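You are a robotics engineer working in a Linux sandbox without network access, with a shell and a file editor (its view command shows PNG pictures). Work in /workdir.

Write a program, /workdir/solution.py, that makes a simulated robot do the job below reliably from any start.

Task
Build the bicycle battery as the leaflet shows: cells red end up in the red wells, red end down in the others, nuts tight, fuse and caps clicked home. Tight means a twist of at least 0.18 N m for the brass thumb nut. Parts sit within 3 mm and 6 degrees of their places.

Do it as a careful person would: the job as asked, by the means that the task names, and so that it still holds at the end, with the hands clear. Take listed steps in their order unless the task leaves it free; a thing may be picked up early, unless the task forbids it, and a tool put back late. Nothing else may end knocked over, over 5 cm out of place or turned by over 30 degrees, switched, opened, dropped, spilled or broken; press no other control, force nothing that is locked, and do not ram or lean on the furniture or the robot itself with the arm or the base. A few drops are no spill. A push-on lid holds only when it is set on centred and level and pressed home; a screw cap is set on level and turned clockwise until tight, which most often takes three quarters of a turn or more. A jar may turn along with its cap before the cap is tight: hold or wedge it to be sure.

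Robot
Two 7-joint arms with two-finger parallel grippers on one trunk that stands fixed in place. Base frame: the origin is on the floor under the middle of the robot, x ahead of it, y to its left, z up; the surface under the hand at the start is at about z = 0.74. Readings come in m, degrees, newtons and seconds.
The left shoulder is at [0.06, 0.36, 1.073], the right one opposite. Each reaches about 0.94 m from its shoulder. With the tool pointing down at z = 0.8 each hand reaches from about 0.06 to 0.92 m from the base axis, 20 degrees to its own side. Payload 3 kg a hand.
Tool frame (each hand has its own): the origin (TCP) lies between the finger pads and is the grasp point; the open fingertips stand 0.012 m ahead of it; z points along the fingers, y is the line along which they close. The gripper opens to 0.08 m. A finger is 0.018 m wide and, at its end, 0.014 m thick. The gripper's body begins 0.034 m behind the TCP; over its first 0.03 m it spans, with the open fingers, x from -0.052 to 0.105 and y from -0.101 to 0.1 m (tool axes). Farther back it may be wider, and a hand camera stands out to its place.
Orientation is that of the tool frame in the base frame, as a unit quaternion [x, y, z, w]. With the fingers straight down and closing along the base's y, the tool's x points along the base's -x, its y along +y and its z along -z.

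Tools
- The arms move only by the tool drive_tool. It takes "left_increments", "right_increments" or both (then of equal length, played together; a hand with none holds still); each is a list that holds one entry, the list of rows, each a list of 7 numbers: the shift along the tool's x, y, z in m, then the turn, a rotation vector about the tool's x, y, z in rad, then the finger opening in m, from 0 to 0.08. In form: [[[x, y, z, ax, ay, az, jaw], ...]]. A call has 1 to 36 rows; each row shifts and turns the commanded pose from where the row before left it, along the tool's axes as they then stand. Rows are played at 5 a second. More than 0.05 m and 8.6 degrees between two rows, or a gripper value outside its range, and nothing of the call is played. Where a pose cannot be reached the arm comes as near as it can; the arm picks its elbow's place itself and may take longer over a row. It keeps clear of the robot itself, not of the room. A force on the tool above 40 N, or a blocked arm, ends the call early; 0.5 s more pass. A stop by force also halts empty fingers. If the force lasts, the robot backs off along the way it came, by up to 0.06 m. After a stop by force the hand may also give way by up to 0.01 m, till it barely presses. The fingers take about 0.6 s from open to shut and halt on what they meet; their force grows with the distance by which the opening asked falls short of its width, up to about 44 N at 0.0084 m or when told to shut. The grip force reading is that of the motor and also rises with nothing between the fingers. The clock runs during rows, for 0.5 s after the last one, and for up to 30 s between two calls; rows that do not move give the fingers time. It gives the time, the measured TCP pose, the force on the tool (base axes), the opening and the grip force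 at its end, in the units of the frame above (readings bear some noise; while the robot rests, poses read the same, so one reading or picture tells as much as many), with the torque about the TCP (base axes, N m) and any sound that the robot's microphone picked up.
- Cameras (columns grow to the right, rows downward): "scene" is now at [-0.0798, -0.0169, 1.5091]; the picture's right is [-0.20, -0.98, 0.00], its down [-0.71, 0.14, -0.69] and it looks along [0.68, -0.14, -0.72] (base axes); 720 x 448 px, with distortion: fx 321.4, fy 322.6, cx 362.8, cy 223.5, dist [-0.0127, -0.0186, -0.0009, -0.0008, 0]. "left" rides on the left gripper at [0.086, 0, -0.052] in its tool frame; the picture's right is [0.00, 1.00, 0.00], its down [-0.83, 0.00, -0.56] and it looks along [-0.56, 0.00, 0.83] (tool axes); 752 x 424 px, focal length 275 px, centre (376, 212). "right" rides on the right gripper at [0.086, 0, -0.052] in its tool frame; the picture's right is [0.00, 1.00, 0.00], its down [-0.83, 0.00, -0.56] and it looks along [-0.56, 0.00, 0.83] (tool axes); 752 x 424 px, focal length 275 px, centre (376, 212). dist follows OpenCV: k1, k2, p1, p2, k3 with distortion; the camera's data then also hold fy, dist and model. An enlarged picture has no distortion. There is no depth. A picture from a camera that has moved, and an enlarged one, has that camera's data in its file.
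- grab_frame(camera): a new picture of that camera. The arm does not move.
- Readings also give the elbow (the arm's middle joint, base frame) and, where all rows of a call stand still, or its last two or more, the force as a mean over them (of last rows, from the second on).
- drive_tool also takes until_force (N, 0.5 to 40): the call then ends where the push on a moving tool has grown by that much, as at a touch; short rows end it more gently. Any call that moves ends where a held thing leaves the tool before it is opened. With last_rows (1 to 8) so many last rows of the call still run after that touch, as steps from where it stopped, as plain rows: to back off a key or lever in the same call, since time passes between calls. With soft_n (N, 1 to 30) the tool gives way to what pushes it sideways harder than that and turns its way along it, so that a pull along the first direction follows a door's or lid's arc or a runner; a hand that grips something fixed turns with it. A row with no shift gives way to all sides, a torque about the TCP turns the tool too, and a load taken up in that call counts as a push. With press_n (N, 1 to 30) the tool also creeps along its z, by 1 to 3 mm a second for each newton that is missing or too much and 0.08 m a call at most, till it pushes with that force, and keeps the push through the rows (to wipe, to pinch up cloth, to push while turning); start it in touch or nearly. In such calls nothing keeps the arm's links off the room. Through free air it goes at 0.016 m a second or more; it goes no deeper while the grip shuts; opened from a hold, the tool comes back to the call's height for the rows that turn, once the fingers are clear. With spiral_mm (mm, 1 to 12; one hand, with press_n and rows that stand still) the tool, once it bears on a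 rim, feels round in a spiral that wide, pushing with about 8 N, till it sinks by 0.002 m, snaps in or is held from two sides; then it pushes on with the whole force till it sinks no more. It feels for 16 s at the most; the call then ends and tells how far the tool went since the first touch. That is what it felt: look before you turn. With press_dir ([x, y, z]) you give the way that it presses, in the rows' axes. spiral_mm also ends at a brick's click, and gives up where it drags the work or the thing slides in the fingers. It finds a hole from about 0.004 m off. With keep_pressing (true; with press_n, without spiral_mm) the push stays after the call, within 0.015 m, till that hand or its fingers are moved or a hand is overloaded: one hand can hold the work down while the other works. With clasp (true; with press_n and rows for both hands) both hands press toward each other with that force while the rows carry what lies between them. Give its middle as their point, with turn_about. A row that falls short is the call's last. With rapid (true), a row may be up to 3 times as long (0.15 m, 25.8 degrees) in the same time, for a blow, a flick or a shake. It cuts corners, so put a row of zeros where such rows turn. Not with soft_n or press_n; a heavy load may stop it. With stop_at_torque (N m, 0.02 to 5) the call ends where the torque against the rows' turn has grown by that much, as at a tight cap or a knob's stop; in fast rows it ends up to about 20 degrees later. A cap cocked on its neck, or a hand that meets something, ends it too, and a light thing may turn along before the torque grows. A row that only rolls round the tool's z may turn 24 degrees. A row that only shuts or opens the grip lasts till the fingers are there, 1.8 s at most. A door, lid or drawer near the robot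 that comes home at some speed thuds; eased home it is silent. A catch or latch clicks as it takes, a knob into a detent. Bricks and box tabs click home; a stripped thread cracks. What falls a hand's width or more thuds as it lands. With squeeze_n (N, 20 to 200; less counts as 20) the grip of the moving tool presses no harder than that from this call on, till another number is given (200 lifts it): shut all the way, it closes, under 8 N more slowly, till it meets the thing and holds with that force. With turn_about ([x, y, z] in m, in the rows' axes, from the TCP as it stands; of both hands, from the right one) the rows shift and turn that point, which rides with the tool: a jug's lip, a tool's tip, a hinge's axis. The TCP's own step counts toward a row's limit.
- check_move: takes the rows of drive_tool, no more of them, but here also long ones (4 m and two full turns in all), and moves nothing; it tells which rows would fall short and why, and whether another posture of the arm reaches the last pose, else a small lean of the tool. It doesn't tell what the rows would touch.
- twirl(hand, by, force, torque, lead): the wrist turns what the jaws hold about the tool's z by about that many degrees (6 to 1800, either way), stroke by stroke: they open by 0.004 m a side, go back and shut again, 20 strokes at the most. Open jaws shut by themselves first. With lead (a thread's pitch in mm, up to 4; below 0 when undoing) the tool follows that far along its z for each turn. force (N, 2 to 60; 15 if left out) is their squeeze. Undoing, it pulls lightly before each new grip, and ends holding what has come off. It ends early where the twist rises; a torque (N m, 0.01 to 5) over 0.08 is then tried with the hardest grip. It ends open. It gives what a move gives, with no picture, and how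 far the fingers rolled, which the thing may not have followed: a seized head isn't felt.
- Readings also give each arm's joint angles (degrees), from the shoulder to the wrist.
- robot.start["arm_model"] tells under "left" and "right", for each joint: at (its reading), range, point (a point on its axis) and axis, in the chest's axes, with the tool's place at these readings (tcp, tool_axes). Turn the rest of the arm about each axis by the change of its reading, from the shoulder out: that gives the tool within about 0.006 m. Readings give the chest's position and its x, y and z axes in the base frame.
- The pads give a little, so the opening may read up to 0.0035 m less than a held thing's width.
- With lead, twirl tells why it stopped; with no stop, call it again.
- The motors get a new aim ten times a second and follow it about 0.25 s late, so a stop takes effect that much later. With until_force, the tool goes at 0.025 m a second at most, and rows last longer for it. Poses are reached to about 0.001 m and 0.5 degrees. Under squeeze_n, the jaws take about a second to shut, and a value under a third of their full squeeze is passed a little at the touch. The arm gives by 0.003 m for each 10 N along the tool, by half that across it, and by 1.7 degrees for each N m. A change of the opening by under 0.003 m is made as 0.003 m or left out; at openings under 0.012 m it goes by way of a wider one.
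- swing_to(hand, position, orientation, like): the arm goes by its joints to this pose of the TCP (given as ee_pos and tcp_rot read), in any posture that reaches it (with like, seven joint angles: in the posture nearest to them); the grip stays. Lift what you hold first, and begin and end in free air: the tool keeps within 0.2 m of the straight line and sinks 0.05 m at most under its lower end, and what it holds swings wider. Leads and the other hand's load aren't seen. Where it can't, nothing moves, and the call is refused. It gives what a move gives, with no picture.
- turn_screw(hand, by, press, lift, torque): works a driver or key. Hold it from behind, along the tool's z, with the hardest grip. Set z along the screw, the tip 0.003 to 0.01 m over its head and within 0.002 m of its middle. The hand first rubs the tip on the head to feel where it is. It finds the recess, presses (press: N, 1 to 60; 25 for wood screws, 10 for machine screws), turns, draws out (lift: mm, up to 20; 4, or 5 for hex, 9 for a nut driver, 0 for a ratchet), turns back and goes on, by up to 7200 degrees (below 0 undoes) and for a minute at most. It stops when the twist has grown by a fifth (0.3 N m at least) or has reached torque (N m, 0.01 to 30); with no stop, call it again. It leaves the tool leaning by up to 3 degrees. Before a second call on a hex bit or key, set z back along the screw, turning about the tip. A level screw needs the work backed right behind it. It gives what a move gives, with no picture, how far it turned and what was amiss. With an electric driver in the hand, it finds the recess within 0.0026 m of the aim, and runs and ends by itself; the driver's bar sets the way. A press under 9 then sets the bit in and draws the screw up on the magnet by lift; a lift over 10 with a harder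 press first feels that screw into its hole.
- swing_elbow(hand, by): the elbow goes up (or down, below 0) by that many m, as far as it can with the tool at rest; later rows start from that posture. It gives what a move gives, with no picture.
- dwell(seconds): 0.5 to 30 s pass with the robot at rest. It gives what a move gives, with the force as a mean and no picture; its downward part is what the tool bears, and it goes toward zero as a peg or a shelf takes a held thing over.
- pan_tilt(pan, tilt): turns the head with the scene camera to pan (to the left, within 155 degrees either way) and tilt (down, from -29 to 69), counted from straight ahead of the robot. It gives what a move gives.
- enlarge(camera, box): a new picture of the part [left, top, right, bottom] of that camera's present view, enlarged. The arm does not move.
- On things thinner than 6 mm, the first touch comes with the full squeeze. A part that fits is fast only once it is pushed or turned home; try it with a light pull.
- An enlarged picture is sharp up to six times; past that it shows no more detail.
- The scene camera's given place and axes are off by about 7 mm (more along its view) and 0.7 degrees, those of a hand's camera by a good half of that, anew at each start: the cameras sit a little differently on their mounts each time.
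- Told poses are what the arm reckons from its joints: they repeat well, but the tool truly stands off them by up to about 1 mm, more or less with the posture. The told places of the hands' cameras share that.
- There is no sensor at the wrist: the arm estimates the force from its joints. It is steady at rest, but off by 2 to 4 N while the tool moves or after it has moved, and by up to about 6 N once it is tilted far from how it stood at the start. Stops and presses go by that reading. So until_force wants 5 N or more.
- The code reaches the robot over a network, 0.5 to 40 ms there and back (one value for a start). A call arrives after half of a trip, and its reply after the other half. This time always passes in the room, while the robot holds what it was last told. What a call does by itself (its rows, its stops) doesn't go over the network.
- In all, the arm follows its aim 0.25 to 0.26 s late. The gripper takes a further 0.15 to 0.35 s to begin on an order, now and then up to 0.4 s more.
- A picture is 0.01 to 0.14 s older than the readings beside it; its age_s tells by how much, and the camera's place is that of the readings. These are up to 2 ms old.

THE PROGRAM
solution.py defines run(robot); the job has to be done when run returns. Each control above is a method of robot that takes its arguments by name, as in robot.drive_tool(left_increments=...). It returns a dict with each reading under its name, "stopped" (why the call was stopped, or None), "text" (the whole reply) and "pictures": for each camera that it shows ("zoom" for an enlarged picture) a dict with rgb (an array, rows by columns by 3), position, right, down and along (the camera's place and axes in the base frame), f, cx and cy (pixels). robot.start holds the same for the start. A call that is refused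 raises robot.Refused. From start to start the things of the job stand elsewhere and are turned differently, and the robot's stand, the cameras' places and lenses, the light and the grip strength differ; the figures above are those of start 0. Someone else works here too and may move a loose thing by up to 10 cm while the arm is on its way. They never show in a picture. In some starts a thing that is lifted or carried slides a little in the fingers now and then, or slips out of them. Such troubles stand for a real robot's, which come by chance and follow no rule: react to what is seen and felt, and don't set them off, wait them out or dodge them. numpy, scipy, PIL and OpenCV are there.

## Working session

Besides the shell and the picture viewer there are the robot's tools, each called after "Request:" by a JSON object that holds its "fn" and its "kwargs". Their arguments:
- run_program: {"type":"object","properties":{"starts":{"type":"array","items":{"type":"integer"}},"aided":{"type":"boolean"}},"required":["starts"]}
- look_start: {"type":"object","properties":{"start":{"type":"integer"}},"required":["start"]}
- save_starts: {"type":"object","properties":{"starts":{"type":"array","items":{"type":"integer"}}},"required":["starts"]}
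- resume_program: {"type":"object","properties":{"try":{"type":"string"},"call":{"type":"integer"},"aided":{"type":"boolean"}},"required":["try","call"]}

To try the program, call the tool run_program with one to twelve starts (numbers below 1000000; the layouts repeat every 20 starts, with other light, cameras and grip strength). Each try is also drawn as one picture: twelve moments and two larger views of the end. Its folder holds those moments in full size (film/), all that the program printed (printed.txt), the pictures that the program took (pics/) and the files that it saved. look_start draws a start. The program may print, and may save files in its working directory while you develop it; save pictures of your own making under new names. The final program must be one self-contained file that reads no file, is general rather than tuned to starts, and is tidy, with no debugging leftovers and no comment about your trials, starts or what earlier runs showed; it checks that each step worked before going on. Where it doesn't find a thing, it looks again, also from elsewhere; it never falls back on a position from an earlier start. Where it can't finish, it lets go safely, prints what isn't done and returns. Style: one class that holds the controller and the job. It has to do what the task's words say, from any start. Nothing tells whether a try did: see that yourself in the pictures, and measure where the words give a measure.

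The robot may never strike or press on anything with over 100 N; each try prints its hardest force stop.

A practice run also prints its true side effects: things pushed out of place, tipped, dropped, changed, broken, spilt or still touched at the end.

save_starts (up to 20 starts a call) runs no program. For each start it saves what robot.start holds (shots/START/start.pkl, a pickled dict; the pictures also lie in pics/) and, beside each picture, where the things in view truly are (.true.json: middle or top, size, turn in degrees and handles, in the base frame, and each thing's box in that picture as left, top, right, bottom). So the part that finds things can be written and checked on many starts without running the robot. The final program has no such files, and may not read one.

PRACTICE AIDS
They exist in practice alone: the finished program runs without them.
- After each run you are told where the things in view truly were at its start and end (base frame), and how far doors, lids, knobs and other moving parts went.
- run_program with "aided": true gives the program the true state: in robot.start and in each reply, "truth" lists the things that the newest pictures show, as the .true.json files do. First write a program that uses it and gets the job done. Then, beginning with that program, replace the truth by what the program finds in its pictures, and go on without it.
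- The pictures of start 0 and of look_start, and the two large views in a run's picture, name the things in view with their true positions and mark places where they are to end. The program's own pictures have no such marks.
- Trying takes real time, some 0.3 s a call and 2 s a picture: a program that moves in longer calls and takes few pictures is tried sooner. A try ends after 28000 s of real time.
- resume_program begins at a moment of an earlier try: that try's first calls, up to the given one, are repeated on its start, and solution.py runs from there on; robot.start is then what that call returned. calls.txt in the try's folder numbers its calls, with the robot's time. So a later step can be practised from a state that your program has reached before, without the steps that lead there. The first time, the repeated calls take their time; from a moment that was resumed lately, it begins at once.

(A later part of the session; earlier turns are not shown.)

```bash
cd /workdir; ls; ls src dev dev/src_old; cat mk; wc src/*; cat src/a_geometry.py src/b_view.py
```

```text
__pycache__
dev
mk
pics
runs
shots
solution.py
src
start0
v
dev:
ann.py
col.py
crops.py
e1.py
e2.py
e3.py
e4.py
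e5.py
fa.py
fd.py
geo.py
lib0.py
m_base.py
m_parts.py
mont.py
mos.py
paint.py
rd.py
show.py
src_old
stats.py
sv.py
x0.py
x1.py
x2.py
x3.py
x4.py
x5.py
x6.py

dev/src_old:
a_geometry.py
b_view.py
c_parts.py
d_motion.py

src:
a_geometry.py
b_view.py
c_parts.py
c_survey.py
d_arm.py
#!/bin/bash
cd /workdir; cat src/*.py "$@" > solution.py; python3 -m py_compile solution.py
  167   815  5893 src/a_geometry.py
  117   712  5997 src/b_view.py
  203  1722 10830 src/c_parts.py
  162   988  8755 src/c_survey.py
   75   471  4047 src/d_arm.py
  724  4708 35522 total
"""Builds the bicycle battery as the leaflet shows it.

Lengths are in mm and angles in degrees. A pose is a 4 x 4 matrix. A part's frame lies in the
middle of its underside, with z up and x along its length.
"""
import math
from collections import namedtuple
from itertools import islice, product

import cv2
import numpy as np
from scipy.linalg import block_diag
from scipy.spatial.transform import Rotation

# ---------------------------------------------------------------------------------------- poses


def pose(shift=(0, 0, 0), turn=(0, 0, 0)):
    """The pose with this shift and this rotation vector."""
    result = np.eye(4)
    result[:3, :3] = cv2.Rodrigues(np.radians(np.array(turn, float)))[0]
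    result[:3, 3] = shift
    return result


def at(x=0.0, y=0.0, z=0.0, yaw=0.0):
    return pose((x, y, z), (0, 0, yaw))


def downward(yaw=0.0, lean=0.0):
    """The tool pointing down; a positive lean raises the camera's side."""
    return at(yaw=yaw) @ pose(turn=(0, 180 + lean, 0))


def inv(frame):
    return np.linalg.inv(frame)


def carry(frame, points):
    return np.asarray(points, float) @ frame[:3, :3].T + frame[:3, 3]


def twist(frame):
    """Shift and rotation vector of a pose, as six numbers."""
    return np.r_[frame[:3, 3], Rotation.from_matrix(frame[:3, :3]).as_rotvec(degrees=True)]


def yaw_of(frame):
    return math.degrees(math.atan2(-frame[0, 1], frame[1, 1]))


def tilt_of(frame):
    return math.degrees(math.acos(np.clip(frame[2, 2], -1, 1)))


def slant_of(tool):
    """How far a tool leans from pointing straight down."""
    return 180 - tilt_of(tool)


def raised(frame, by):
    return at(z=by) @ frame


def wrap(angle, period=360.0):
    return (angle + period / 2) % period - period / 2


def norm(vector):
    return float(np.linalg.norm(vector))


# --------------------------------------------------------------------------------------- shapes

Prism = namedtuple("Prism", "round x y half_x half_y low high")


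def box(length, width, low, high, x=0.0, y=0.0):
    """An upright block; with no height, a rectangle drawn on a face."""
    return Prism(False, x, y, length / 2, width / 2, low, high)


def rod(radius, low, high, x=0.0, y=0.0):
    """An upright cylinder; with no height, a circle drawn on a face."""
    return Prism(True, x, y, radius, radius, low, high)


def ring(radius, z, count=8):
    angles = np.linspace(0, 2 * math.pi, count, endpoint=False)
    return [(radius * math.cos(a), radius * math.sin(a), z) for a in angles]


def grid(xs, ys, zs):
    return list(product(xs, ys, zs))


def border(x, y, z):
    """Points along the sides of a rectangle with these half sizes."""
    return grid(np.linspace(-x, x, 7)[1:-1], (-y, y), [z]) + grid((-x, x), np.linspace(-y, y, 5)[1:-1], [z])


def placed(shape, frame):
    """A shape that stands upright and unturned at this place."""
    x, y, z = frame[:3, 3]
    return [p._replace(x=p.x + x, y=p.y + y, low=p.low + z, high=p.high + z) for p in shape]


def outline(shape, eye, gap):
    """Points on the edges of a shape, about a gap apart, each with the edge's direction."""
    edges = []

    def line(a, b):
        a, b = np.array(a, float), np.array(b, float)
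        count = max(2, round(norm(b - a) / gap))
        share = (np.arange(count)[:, None] + 0.5) / count
        edges.append(np.c_[a + share * (b - a), np.tile((b - a) / norm(b - a), (count, 1))])

    for p in shape:
        if p.round:
            angle = np.linspace(0, 2 * math.pi, max(12, round(7 * p.half_x / gap)), endpoint=False)
            cos, sin, zero = np.cos(angle), np.sin(angle), 0 * angle
            for z in {p.low, p.high}:
                edges.append(np.c_[p.x + p.half_x * cos, p.y + p.half_x * sin, z + zero, -sin, cos, zero])
            away = math.hypot(eye[0] - p.x, eye[1] - p.y)
            facing = math.atan2(eye[1] - p.y, eye[0] - p.x)
            sides = [facing + s * math.acos(p.half_x / away) for s in (-1, 1) if away > p.half_x]
            corners = [(p.x + p.half_x * math.cos(a), p.y + p.half_x * math.sin(a)) for a in sides]
        else:
            corners = [(p.x + a * p.half_x, p.y + b * p.half_y) for a, b in ((1, 1), (-1, 1), (-1, -1), (1, -1))]
            for z in {p.low, p.high}:
                for i in range(4):
                    line((*corners[i - 1], z), (*corners[i], z))
        if p.high > p.low:
            for corner in corners:
                line((*corner, p.low), (*corner, p.high))
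    edges = np.vstack(edges)
    return edges[:, :3], edges[:, 3:]


def corners(frame, shape):
    """The corners of the blocks that enclose a shape's prisms."""
    return carry(frame, [(p.x + a * p.half_x, p.y + b * p.half_y, z)
                         for p in shape for a in (-1, 1) for b in (-1, 1) for z in (p.low, p.high)])


def cut(frame, shape, starts, ends, skin=0.0):
    """For straight lines, the share of the way at which each last leaves a shape; 0 if it misses."""
    starts = carry(inv(frame), starts)
    ray = carry(inv(frame), ends) - starts + 1e-9
    result = np.zeros(len(starts))
    for p in shape:
        if p.high - p.low <= 2 * skin:
            continue
        start = starts - (p.x, p.y, (p.low + p.high) / 2)
        half = np.array([p.half_x, p.half_y, (p.high - p.low) / 2]) - skin
        a, b = (-half - start) / ray, (half - start) / ray
        enter, leave = np.maximum(np.minimum(a, b).max(1), 0), np.minimum(np.maximum(a, b).min(1), 1)
        if p.round:
            square = (ray[:, :2] ** 2).sum(1)
            middle = -(start[:, :2] * ray[:, :2]).sum(1) / square
            reach = middle ** 2 - ((start[:, :2] ** 2).sum(1) - half[0] ** 2) / square
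            reach = np.sqrt(np.maximum(reach, 0))
            enter, leave = np.maximum(enter, middle - reach), np.minimum(leave, middle + reach)
        result = np.maximum(result, np.where(enter < leave, leave, 0))
    return result


# ------------------------------------------------------------------------------------- pictures


class View:
    """A picture of a hand's camera, with the camera's told pose and the hand's state."""

    def __init__(self, picture, hand, tcp, jaw, mount):
        axes = np.array([picture["right"], picture["down"], picture["along"]], float).T
        self.told = pose(1000 * np.array(picture["position"], float))
        self.told[:3, :3] = Rotation.from_matrix(axes).as_matrix()
        self.rgb = np.asarray(picture["rgb"], np.float32)
        self.f = picture["f"]
        self.centre = np.array([picture["cx"], picture["cy"]]) - 0.5
        self.hand, self.tcp, self.jaw, self.mount = hand, tcp, jaw, mount

    @property
    def camera(self):
        return self.told @ self.mount

    def project(self, points):
        local = carry(inv(self.camera), points)
        return self.f * local[..., :2] / np.maximum(local[..., 2:], 1.0) + self.centre

    def inside(self, pixels, border=4):
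        return ((pixels > border) & (pixels < np.array(self.rgb.shape[1::-1]) - 1 - border)).all(-1)

    def sees(self, points, bodies):
        """Which points lie in the picture, hidden neither by the fingers nor by the bodies."""
        free = self.inside(self.project(points))
        for frame, shape in [(self.tcp, fingers(self.jaw, 1.5)), *bodies]:
            free[free] = cut(frame, shape, points[free], self.camera[:3, 3], 0.25) == 0
        return free

    def edges(self, frame, shape, bodies):
        """A shape's visible edge points (its own frame), their pixels and normals in the picture."""
        eye = carry(inv(frame), self.camera[:3, 3])
        points, along = outline(shape, eye, max(1.0, 9 * norm(eye) / self.f))
        free = self.sees(carry(frame, points), [(frame, shape), *bodies])
        points, along = points[free], along[free]
        pixels = self.project(carry(frame, points))
        along = self.project(carry(frame, points + 0.1 * along)) - pixels
        along /= np.linalg.norm(along, axis=1, keepdims=True) + 1e-9
        return points, pixels, np.c_[along[:, 1], -along[:, 0]]

    def step_near(self, pixels, normals, reach):
        """For each pixel, how far along its normal the nearest strong change of colour lies."""
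        steps = np.arange(-reach - 2, reach + 2.01, 0.5)
        along = np.c_[-normals[:, 1], normals[:, 0]]
        grid = (pixels[:, None, None] + steps[None, :, None, None] * normals[:, None, None]
                + np.arange(-2, 3)[None, None, :, None] * along[:, None, None])
        colours = sample(np.sqrt(self.rgb + 8), grid.reshape(len(pixels), -1, 2))
        colours = colours.reshape(len(pixels), len(steps), 5, 3).mean(2)
        change = np.linalg.norm(colours[:, 4:] - colours[:, :-4], axis=2)
        steps = steps[2:-2]
        peak = (change[:, 1:-1] >= change[:, :-2]) & (change[:, 1:-1] > change[:, 2:])
        merit = peak * np.sqrt(change[:, 1:-1]) * np.exp(-0.5 * (steps[1:-1] / reach) ** 2)
        best, rows = merit.argmax(1) + 1, np.arange(len(pixels))
        before, top, after = (change[rows, best + i] for i in (-1, 0, 1))
        offset = steps[best] + 0.25 * (before - after) / np.minimum(before - 2 * top + after, -1e-6)
        found = peak[rows, best - 1] & (top > 0.55)
        return np.where(found, offset, 0), found


def sample(image, pixels):
    pixels = pixels.astype(np.float32)
    return cv2.remap(image, pixels[..., 0], pixels[..., 1], cv2.INTER_LINEAR, borderMode=cv2.BORDER_REPLICATE)


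Fit = namedtuple("Fit", "pose support count")


def fit(views, shape, guess, spread, reach, bodies=(), axes=np.eye(4), mount_spread=None):
    """Lays a shape's edges on those in the views.

    spread: how far the pose may be from the guess (along the x, y, z of axes, and about them).
    reach: how far edges are looked for at first. With mount_spread, the camera's mount is fitted too.
    Gives the pose, the share of the visible edge points that were met, and their number.
    """
    frame, mount = guess, views[0].mount
    turn = axes[:3, :3].T @ guess[:3, :3]
    weight = block_diag(turn, turn, np.eye(6)) / np.r_[spread, mount_spread or [1e-6] * 6][:, None]
    weight = weight.T @ weight
    support, count = 0.0, 0
    for share in (1, 0.7, 0.45, 0.25, 0.1, 0, 0):
        slopes, offsets, scales, count = [], [], [], 0
        for view in views:
            points, pixels, normals = view.edges(frame, shape, bodies)
            if len(points) == 0:
                continue
            to_camera = inv(view.camera) @ frame
            local = carry(to_camera, points)
            span = max(3.0, round(share * reach * view.f / np.median(local[:, 2])))
            offset, found = view.step_near(pixels, normals, span)
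            seen = np.c_[normals, -(normals * local[:, :2]).sum(1) / local[:, 2]] * view.f / local[:, 2:]
            own = seen @ to_camera[:3, :3]
            slope = np.c_[own, np.radians(np.cross(points, own)), -seen, -np.radians(np.cross(local, seen))]
            slopes.append(slope[found])
            offsets.append(offset[found])
            scales.append(np.full(found.sum(), span / 4))
            count += len(points)
        if count < 8:
            return Fit(frame, 0.0, count)
        slope, offset, scale = np.vstack(slopes), np.concatenate(offsets), np.concatenate(scales)
        gone = np.r_[twist(inv(guess) @ frame), twist(inv(mount) @ views[0].mount)]
        step = np.zeros(12)
        for _ in range(5):
            trust = 0.25 / (scale ** 2 + (offset - slope @ step) ** 2)
            step = np.linalg.solve(slope.T @ (trust[:, None] * slope) + weight,
                                   slope.T @ (trust * offset) - weight @ gone)
        support = float((np.abs(offset - slope @ step) < 1.5).sum() / count)
        frame = frame @ pose(step[:3], step[3:6])
        if mount_spread:
            for view in views:
                view.mount = view.mount @ pose(step[6:9], step[9:])
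    return Fit(frame, support, count)
```

```bash
cd /workdir; cat src/c_parts.py src/c_survey.py
```

```text
# ------------------------------------------------------------------------------------- the hand

HANDS = ("left", "right")
LENS = np.array([[0, -0.8290, -0.5592, 86], [1, 0, 0, 0], [0, -0.5592, 0.8290, -52], [0, 0, 0, 1]])
LENS_F, LENS_SIZE = 275.0, np.array([752, 424])
ENDS = (-1, 1)


def fingers(jaw, margin=0.0):
    """The two fingers in the tool frame."""
    return [box(width + 2 * margin, thick + 2 * margin, low, high + margin, y=side * (jaw + thick) / 2)
            for side in ENDS for width, thick, low, high in ((18, 14, -8, 12), (21, 26, -40, -8))]


def hand_points(jaw):
    """Points on the fingers, the gripper's body, its camera and the wrist, with a little room."""
    points = [(x, side * (jaw / 2 + y), z) for side in ENDS for x in (-8, 0, 8)
              for y, z in ((0, 13), (6, 13), (12, 13), (14, 6), (0, 0), (17, -4), (22, -12), (26, -24))]
    points += grid(range(-24, 25, 8), np.linspace(-100, 100, 26), [-30])
    points += grid(range(-52, -30, 7), range(-48, 49, 8), [-41])
    points += grid(range(56, 106, 7), range(-24, 25, 8), [-43]) + grid([110], range(-24, 25, 8), (-55, -70))
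    points += grid((-32, 32), np.linspace(-100, 100, 26), [-50]) + grid((-24, 0, 24), (-104, 104), (-50, -80))
    points += ring(62, -75, 32) + ring(65, -130, 24) + ring(130, -200, 32)
    return np.array(points, float)


# ------------------------------------------------------------------------------------- the parts

TABLE, WOOD_TOP = 740.0, 757.0
PITCH, STUD_X, POST_X = 25.0, 74.0, 21.0
WELLS = [(PITCH * (a - 2), PITCH * (b - 0.5), (a + b) % 2 == 0) for a in range(5) for b in range(2)]

SHAPE = {
    "leaflet": [box(431, 322, -2, 0, y=161)],
    "base": [box(176, 59, 0, 7.8), box(169.3, 52.7, 7.8, 30)]
            + [rod(3.95, 30, 120.8, e * STUD_X) for e in ENDS] + [rod(3.05, 122, 122, e * STUD_X) for e in ENDS]
            + [rod(11.8 if red else 11.45, 30, 30, x, y) for x, y, red in WELLS],
    "red cell": [rod(10.5, 0.8, 68.4), rod(8.45, -0.1, -0.1), rod(5.3, 69.3, 69.3)],
    "blue cell": [rod(10.5, 1.6, 69.2), rod(5.3, 0.7, 0.7), rod(8.45, 70, 70)],
    "spacer": [rod(8, 0, 36), rod(4.5, 0, 0), rod(4.5, 36, 36)],
    "holder": [box(169.3, 52.6, 0, 12)] + [rod(5.2, 12, 12, e * STUD_X) for e in ENDS]
              + [rod(11.7, 12, 12, x, y) for x, y, _ in WELLS],
    "board": [box(166, 48, 0, 8), box(24, 10, 8, 16), box(16, 3.3, 16, 16)]
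             + [rod(4.5, 8, 8, e * STUD_X) for e in ENDS]
             + [box(10.3, 7.4, 8.2, 8.2, PITCH * k, e * 16.5) for k in range(-2, 3) for e in ENDS],
    "fuse": [box(18.9, 5.2, 6.6, 19)] + [box(5.4, 0.8, 0, 6.6, e * 4.6) for e in ENDS],
    "cover": [box(176, 59.6, 0, 107)] + [rod(4.4, 107, 107, e * STUD_X) for e in ENDS]
             + [rod(r, low, high, e * POST_X) for e in ENDS
                for r, low, high in ((6.35, 107, 113), (5.6, 114, 114), (2.6, 114, 114))],
    "nut": [rod(11.7, 0, 11.8), rod(4.3, -0.2, -0.2), rod(4.3, 12, 12)],
    "cap": [rod(9.8, 0, 13.2), rod(9, 14, 14)],
}

# The leaflet's steps: each part with its seat in the base's frame. A "red cell" is one that is to
# stand red end up, a "blue cell" one that is to stand red end down.
STEPS = ([("red cell", at(x, y, 8)) for x, y, red in WELLS if red]
         + [("blue cell", at(x, y, 8)) for x, y, red in WELLS if not red]
         + [("spacer", at(e * STUD_X, 0, 30)) for e in ENDS]
         + [("holder", at(z=66)), ("board", at(z=78)), ("fuse", at(z=87.4)), ("cover", at(z=8))]
         + [("nut", at(e * STUD_X, 0, 115)) for e in ENDS]
         + [("cap", at(e * POST_X, 0, 115)) for e in ENDS])

# How a part is handled. height: the grasp point over its underside; play: the room around it in
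# the open jaws; slack: how much higher it may be taken; entry: how far over its seat it first
# meets the battery; drop: how far over its seat it may be let go; lean: how far the tool may lean
# at the seat; aside: how far it is held to the side so that the camera sees the battery.
Handling = namedtuple("Handling", "height play squeeze slack entry drop lean aside")
HANDLING = {
    "red cell": Handling(69, 10, 30, 1, 22, 17, 25, 0),
    "blue cell": Handling(69, 10, 30, 1, 22, 17, 25, 0),
    "spacer": Handling(39, 12, 30, 1, 92, 45, 25, 0),
    "holder": Handling(13.5, 10, 30, 5, 56, 8, 30, 115),
    "board": Handling(21, 10, 30, 1, 44, 4, 25, 115),
    "fuse": Handling(20, 12, 40, 2.5, 7, 6, 50, 0),
    "cover": Handling(101, 18, 40, 1, 82, 1, 25, 170),
    "nut": Handling(13.5, 12, 40, 1, 7, 1, 4, 0),
    "cap": Handling(14, 12, 30, 1, 7, 1, 12, 0),
}


def symmetries(kind):
    """The turns about its own z that leave a part as it is."""
    return [at(yaw=yaw) for yaw in range(0, 360, 15 if SHAPE[kind][0].round else 180)]


Grip = namedtuple("Grip", "tool width cost")


def grips(kind):
    """The ways to hold a part: the tool's pose in the part's frame, the jaws' width, a cost."""
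    body, height = SHAPE[kind][kind == "board"], HANDLING[kind].height
    result = []
    if body.round or kind == "fuse":
        middle = (body.low + body.high) / 2
        for lean in (0, 20, -20, 45, -45, 90, -90, 135, -135):
            z = middle + (height - middle) * max(0, math.cos(math.radians(lean)))
            result.append(Grip(at(z=z) @ downward(90, lean), 2 * body.half_x, 1 + min(abs(lean), 30) / 5))
    if not body.round:
        shifts = {"holder": (0, 25, -25, 50, -50), "cover": (0, 45, -45)}.get(kind, [0])
        rolls = (0, 11, -11, 22, -22) if kind == "holder" else [0]
        for shift, lean, roll in product(shifts, (0, 12, -12, 24, -24), rolls):
            deeper = body.half_y * abs(math.sin(math.radians(roll))) - 8 * abs(math.sin(math.radians(lean)))
            tool = at(shift, 0, height - deeper) @ pose(turn=(roll, 0, 0)) @ downward(0, lean)
            result.append(Grip(tool, 2 * body.half_y, abs(shift) / 12 + abs(lean) / 5 + abs(roll) / 1.5))
    return result


# --------------------------------------------------------------------------- how the things look

# Ranges of hue, saturation and brightness, with the table's green brought to TABLE_COLOUR.
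TABLE_COLOUR = np.array([89, 112, 88])
COLOURS = {
    "table": (72, 175, 0.08, 0.48, 0.15, 0.8),
    "green": (110, 160, 0.42, 1, 0.12, 9),
    "dark": (-60, 300, 0, 1, 0, 0.28),
    "red": (-25, 14, 0.38, 1, 0.2, 9),
    "orange": (14, 42, 0.55, 1, 0.55, 9),
    "wood": (17, 40, 0.3, 0.7, 0.3, 9),
    "brass": (20, 85, 0.12, 1, 0.3, 9),
    "yellow": (42, 78, 0.2, 1, 0.5, 9),
    "blue": (175, 225, 0.22, 1, 0.15, 9),
    "white": (-60, 300, 0, 0.24, 0.62, 9),
    "grey": (-60, 300, 0, 0.22, 0.31, 0.85),
}

# A way in which a thing may be found: its pose over a point of the table, the turns to try, how
# uncertain that pose is, and the spots at which it shows colours (after "no": doesn't show them).
Look = namedtuple("Look", "kind rest yaws spread spots")
LEVEL, RACKED, ASKEW = (6, 6, 1, 0.1, 0.1, 6), (6, 6, 3, 0.1, 0.1, 6), (8, 8, 10, 12, 12, 4)
HALF_TURN, FULL_TURN = range(0, 180, 4), range(0, 360, 15)


def sideways(kind):
    """A part lying on its side over the origin."""
    body = SHAPE[kind][0]
    return at(z=body.half_y) @ pose(turn=(90, 0, 0)) @ at(z=-(body.low + body.high) / 2)


def red_end(z):
    return {"red": ring(8, z), "white grey dark": ring(2, z, 4), "no red": ring(16, z)}


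def blue_end(z):
    return {"blue": ring(9.7, z), "white grey": ring(5, z) + ring(1, z, 4), "no white": ring(14, z)}


def cell_side(red, blue):
    return {"red": grid((-5, 5), [0], [red]), "blue": grid((-5, 5), [0], blue),
            "no red blue": grid((-17, 17), [0], (8, 35, 62))}


# What is found by one list of looks is taken out of the pictures before the next is tried.
LOOKS = [[
    Look("leaflet", pose(turn=(57, 0, 0)), range(-130, -49, 2), (12, 12, 1, 1, 1, 2), {
        "white grey": grid(range(-200, 201, 50), (6, 45), [0]) + grid((-210, 210), (25, 65), [0]),
        "table dark": grid(range(-200, 201, 50), [-14], [0]) + grid((-226, 226), (10, 40, 70), [0]),
        "no table": grid(range(-175, 176, 50), (10, 30), [0])}),
], [
    Look("base", at(), range(0, 360, 4), LEVEL, {
        "grey white": border(80, 24, 30) + grid((-68, 68), (-15, 15), [30]),
        "red": [(x, y + e * 7, 30) for x, y, red in WELLS if red for e in ENDS],
        "no red": [(x, y, 30) for x, y, red in WELLS if not red]}),
], [
    Look("cover", at(), HALF_TURN, LEVEL, {
        "dark grey": border(82, 24, 107) + grid((-45, 0, 45), [0], [107]),
        "grey white": [(x + e * POST_X, y, z) for e in ENDS for x, y, z in ring(4, 114, 4)],
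        "dark": [(x + e * POST_X, y, z) for e in ENDS for x, y, z in ring(12, 107, 4)]}),
    Look("holder", at(z=12), HALF_TURN, ASKEW, {
        "orange wood": grid((-80, -68, 68, 80), (-18, -9, 9, 18), [12])
                       + grid((-37.5, -12.5, 12.5, 37.5), (-22, 0, 22), [12]),
        "no orange": border(91, 33, 12),
        "no wood": [(x, y, 12) for x, y, _ in WELLS]}),
    Look("board", at(z=12), HALF_TURN, ASKEW, {
        "green": grid((-78, -63, 63, 78), (-18, -9, 9, 18), [8]) + grid((-37, -12, 12, 37), (-17, 17), [8]),
        "no green": border(90, 31, 8) + grid((-8, 0, 8), [0], [16])}),
], [
    Look("red cell", at(z=4), [0], RACKED, red_end(69.3)),
    Look("blue cell", at(z=4), [0], RACKED, blue_end(70)),
], [
    Look("spacer", at(), [0], LEVEL, {
        "white": ring(6.3, 36), "no white": ring(1, 36, 4), "no white wood": ring(12, 36)}),
    Look("nut", at(), [0], LEVEL, {
        "brass white": ring(8, 12), "dark table": ring(1, 12, 4), "table dark": ring(19, 12)}),
    Look("cap", at(), [0], LEVEL, {"red": ring(7, 14) + ring(2, 14, 4), "no red blue": ring(15, 14)}),
    Look("fuse", sideways("fuse"), FULL_TURN, LEVEL, {
        "yellow": grid((-6, 0, 6), [2.6], (9.5, 16)), "white grey": grid((-4.6, 4.6), [0], [3.5]),
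        "no yellow wood": grid((-15, 15), [2.6], [13]) + grid((-5, 5), [2.6], (0, 24))}),
    Look("fuse", at(z=8.4), FULL_TURN[:12], (6, 6, 2, 3, 2, 10), {
        "yellow": grid((-7, -3.5, 0, 3.5, 7), [0], [19]), "wood": grid((-18, 18), (-12, 0, 12), [6.6]),
        "no yellow": border(14, 10, 19)}),
], [
    Look("red cell", sideways("red cell"), FULL_TURN, LEVEL, cell_side(63, (8, 28, 48))),
    Look("blue cell", sideways("blue cell"), FULL_TURN, LEVEL, cell_side(7, (22, 42, 62))),
    Look("red cell", pose((0, 0, 70), (180, 0, 0)), [0], LEVEL, blue_end(0)),
    Look("blue cell", pose((0, 0, 70), (180, 0, 0)), [0], LEVEL, red_end(0.7)),
    Look("spacer", sideways("spacer"), FULL_TURN[:12], LEVEL, {
        "white": grid((-4, 4), [0], (4, 13, 23, 32)),
        "table dark": grid((-14, 14), [0], (6, 30)) + grid([0], [0], (-8, 44))}),
    Look("cap", sideways("cap"), FULL_TURN, LEVEL, {
        "red": grid((-7, 0, 7), [0], (3, 11)), "no red": grid((-14, 14), [0], [7]) + grid([0], [0], (-5, 19))}),
]]


# ------------------------------------------------------------------------------ finding the parts

CELL, MAP_CORNER, MAP_SIZE = 2.0, np.array([60.0, -760.0]), (540, 760)


def map_index(points):
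    """The row and column of the table's map under each point."""
    index = np.round((points[..., :2] - MAP_CORNER) / CELL).astype(int)
    return tuple(np.moveaxis(np.clip(index, 0, np.array(MAP_SIZE) - 1), -1, 0))


class Thing:
    """A thing of the job, where it was last seen."""

    def __init__(self, kind, frame, spread=LEVEL, shape=None, quality=1.0):
        self.kind, self.pose, self.spread, self.quality = kind, frame, spread, quality
        self.shape = shape or SHAPE[kind]

    @property
    def middle(self):
        return corners(self.pose, self.shape[:1]).mean(0)

    @property
    def body(self):
        return self.pose, self.shape

    def locate(self, views, bodies=(), reach=4.0, good=0.8):
        """Fits the thing near its pose; one that may lie askew is tried at several slants."""
        best = Fit(self.pose, 0.0, 0)
        for slant in [(0, 0), (20, 0), (-20, 0), (0, 9), (0, -9)] if self.spread is ASKEW else [(0, 0)]:
            if best.support < good:
                guess = self.pose @ pose(turn=(*slant, 0))
                best = max(best, fit(views, self.shape, guess, self.spread, reach, bodies), key=lambda f: f.support)
        return best


class TopView:
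    """The colours in a wide picture and its enlarged parts, laid out as a map of the table."""

    def __init__(self, views):
        self.views, self.labels, self.layers = views, [], {}
        wide = views[0]
        some = wide.rgb[::4, ::4].reshape(-1, 3)
        green = some[some[:, 1] > np.maximum(some[:, 0], some[:, 2]) + 3]
        gain = TABLE_COLOUR / np.median(green, 0) if len(green) > 100 else 1.0
        for view in views:
            pixels = np.mgrid[4:view.rgb.shape[0]:8, 4:view.rgb.shape[1]:8][::-1].transpose(1, 2, 0)
            same = sample(wide.rgb, (pixels - view.centre) * wide.f / view.f + wide.centre)
            exposure = np.median(same) / max(np.median(sample(view.rgb, pixels)), 1)
            self.labels.append(self.label(view.rgb * np.float32(gain * exposure)))
        self.remove([(wide.tcp, fingers(wide.jaw))])
        green = cv2.morphologyEx(self.shows(TABLE, "table"), cv2.MORPH_OPEN, np.ones((7, 7)))
        patches = [p for p in cv2.findContours(green, cv2.RETR_EXTERNAL, cv2.CHAIN_APPROX_SIMPLE)[0]
                   if cv2.contourArea(p) > 1000]
        self.table = np.zeros(MAP_SIZE, np.uint8)
        if patches:
            cv2.fillConvexPoly(self.table, cv2.convexHull(np.vstack(patches)), 1)

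    @staticmethod
    def label(rgb):
        """For each pixel a bit for each of the COLOURS that it has; the table has only the first three."""
        hsv = cv2.cvtColor(cv2.GaussianBlur(rgb, (3, 3), 0.7) / 255, cv2.COLOR_RGB2HSV)
        hsv[..., 0] = (hsv[..., 0] + 60) % 360 - 60
        labels = np.zeros(rgb.shape[:2], np.uint16)
        for bit, limits in enumerate(COLOURS.values()):
            labels[cv2.inRange(hsv, limits[::2], limits[1::2]) > 0] |= 1 << bit
        return np.where(labels & 1, labels & 7, labels)

    def remove(self, bodies):
        """Takes bodies out of the map, so that nothing else is found in their place."""
        solids = [(frame, p) for frame, shape in bodies for p in shape if p.high > p.low]
        for (view, labels), (frame, p) in product(zip(self.views, self.labels), solids):
            wider = p._replace(half_x=p.half_x + 2, half_y=p.half_y + 2)
            pixels = view.project(carry(frame, outline([wider], np.zeros(3), 6)[0]))
            cv2.fillConvexPoly(labels, cv2.convexHull(np.clip(pixels, -9999, 9999).astype(np.int32)), 0)
        self.layers = {}

    def shows(self, z, colours):
        """The map of where things at this height have one of the colours."""
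        z = 2 * round(z / 2)
        if z not in self.layers:
            self.layers[z] = np.zeros(MAP_SIZE, np.uint16)
            plane = np.array([[0, CELL, MAP_CORNER[0]], [CELL, 0, MAP_CORNER[1]], [0, 0, z], [0, 0, 1]])
            for view, labels in zip(self.views, self.labels):
                lens = np.array([[view.f, 0, view.centre[0]], [0, view.f, view.centre[1]], [0, 0, 1]])
                cv2.warpPerspective(labels, lens @ inv(view.camera)[:3] @ plane, MAP_SIZE[::-1], self.layers[z],
                                    cv2.INTER_NEAREST | cv2.WARP_INVERSE_MAP, cv2.BORDER_TRANSPARENT)
        bits = sum(1 << bit for bit, name in enumerate(COLOURS) if name in colours.split())
        return (self.layers[z] & bits > 0).astype(np.uint8)

    def matches(self, look):
        """The poses in which the colours suit a look, the best first, each with its score."""
        groups = [(colours, carry(look.rest, spots)) for colours, spots in look.spots.items()]
        pad = int(max(np.linalg.norm(spots[:, :2], axis=1).max() for _, spots in groups) / CELL) + 2
        maps = [[np.pad(self.shows(TABLE + z, colours), pad) for z in spots[:, 2]] for colours, spots in groups]
        best, turns = np.zeros(MAP_SIZE, np.float32), np.zeros(MAP_SIZE, np.float32)
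        for yaw in look.yaws:
            score = np.float32(self.table)
            for (colours, spots), shown in zip(groups, maps):
                places = np.round(carry(at(yaw=yaw), spots)[:, :2] / CELL).astype(int) + pad
                share = np.float32(1 / len(spots)) * sum(
                    one[i:i + MAP_SIZE[0], j:j + MAP_SIZE[1]] for one, (i, j) in zip(shown, places))
                score *= 1 - share if colours.startswith("no") else share
            score = cv2.GaussianBlur(score, (3, 3), 0.5)
            turns[score > best] = yaw
            best = np.maximum(best, score)
        while best.max() > 0.2:
            i, j = np.unravel_index(best.argmax(), MAP_SIZE)
            yield float(best[i, j]), at(*(MAP_CORNER + CELL * np.array([i, j])), TABLE, turns[i, j]) @ look.rest
            cv2.circle(best, (int(j), int(i)), max(6, pad // 2), 0, -1)

    def find(self, look, most, shape=None):
        """Things that may be there in this look, rated by colours, edges and how steeply they are seen."""
        for score, guess in islice(self.matches(look), most + 3):
            thing = Thing(look.kind, guess, look.spread, shape)
            found = thing.locate(self.views[1:] or self.views, reach=0.7 * look.spread[0])
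            if found.count < 20 or not self.views[0].inside(self.views[0].project(thing.middle)):
                found = thing.locate(self.views[:1], reach=0.7 * look.spread[0])
            thing.pose = found.pose
            sight = self.views[0].camera[:3, 3] - thing.middle
            thing.quality = math.sqrt(score * sight[2] / norm(sight)) * found.support
            yield thing


def find_things(tops, looks, wanted, trust, shape=None):
    """The likeliest things of these looks, up to the wanted number of each kind."""
    seen = [thing for look in looks if wanted[look.kind] > 0 for top in tops
            for thing in top.find(look, wanted[look.kind], shape)]
    chosen = []
    for thing in sorted(seen, key=lambda t: -t.quality * trust(t)):
        if (thing.quality * trust(thing) > 0.42 and wanted[thing.kind] > 0
                and all(norm((t.middle - thing.middle)[:2]) > 18 for t in chosen)):
            chosen.append(thing)
            wanted[thing.kind] -= 1
    for top in tops:
        top.remove([thing.body for thing in chosen])
    return chosen


class Terrain:
    """How high things stand over each place of the table."""

    def __init__(self, bodies, wood):
        self.height, self.widened = np.where(wood, WOOD_TOP, TABLE).astype(np.float32), {}
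        for frame, shape in bodies:
            rows, columns = map_index(corners(frame, shape))
            cells = np.mgrid[rows.min():rows.max() + 1, columns.min():columns.max() + 1].reshape(2, -1)
            feet = np.c_[MAP_CORNER + CELL * cells.T, np.full(cells.shape[1], TABLE)]
            tops = TABLE + 400 * cut(frame, shape, feet, feet + (0, 0, 400))
            self.height[tuple(cells)] = np.maximum(self.height[tuple(cells)], tops)

    def lift(self, frames, points, margin):
        """For each frame, how far it must rise for its points to be over all that is within the margin."""
        if margin not in self.widened:
            size = 2 * round(margin / CELL) + 1
            disc = cv2.getStructuringElement(cv2.MORPH_ELLIPSE, (size, size))
            self.widened[margin] = cv2.dilate(self.height, disc)
        frames = np.array(frames)
        points = points @ frames[:, :3, :3].transpose(0, 2, 1) + frames[:, None, :3, 3]
        return np.maximum((self.widened[margin][map_index(points)] - points[..., 2]).max(1), 0)
```

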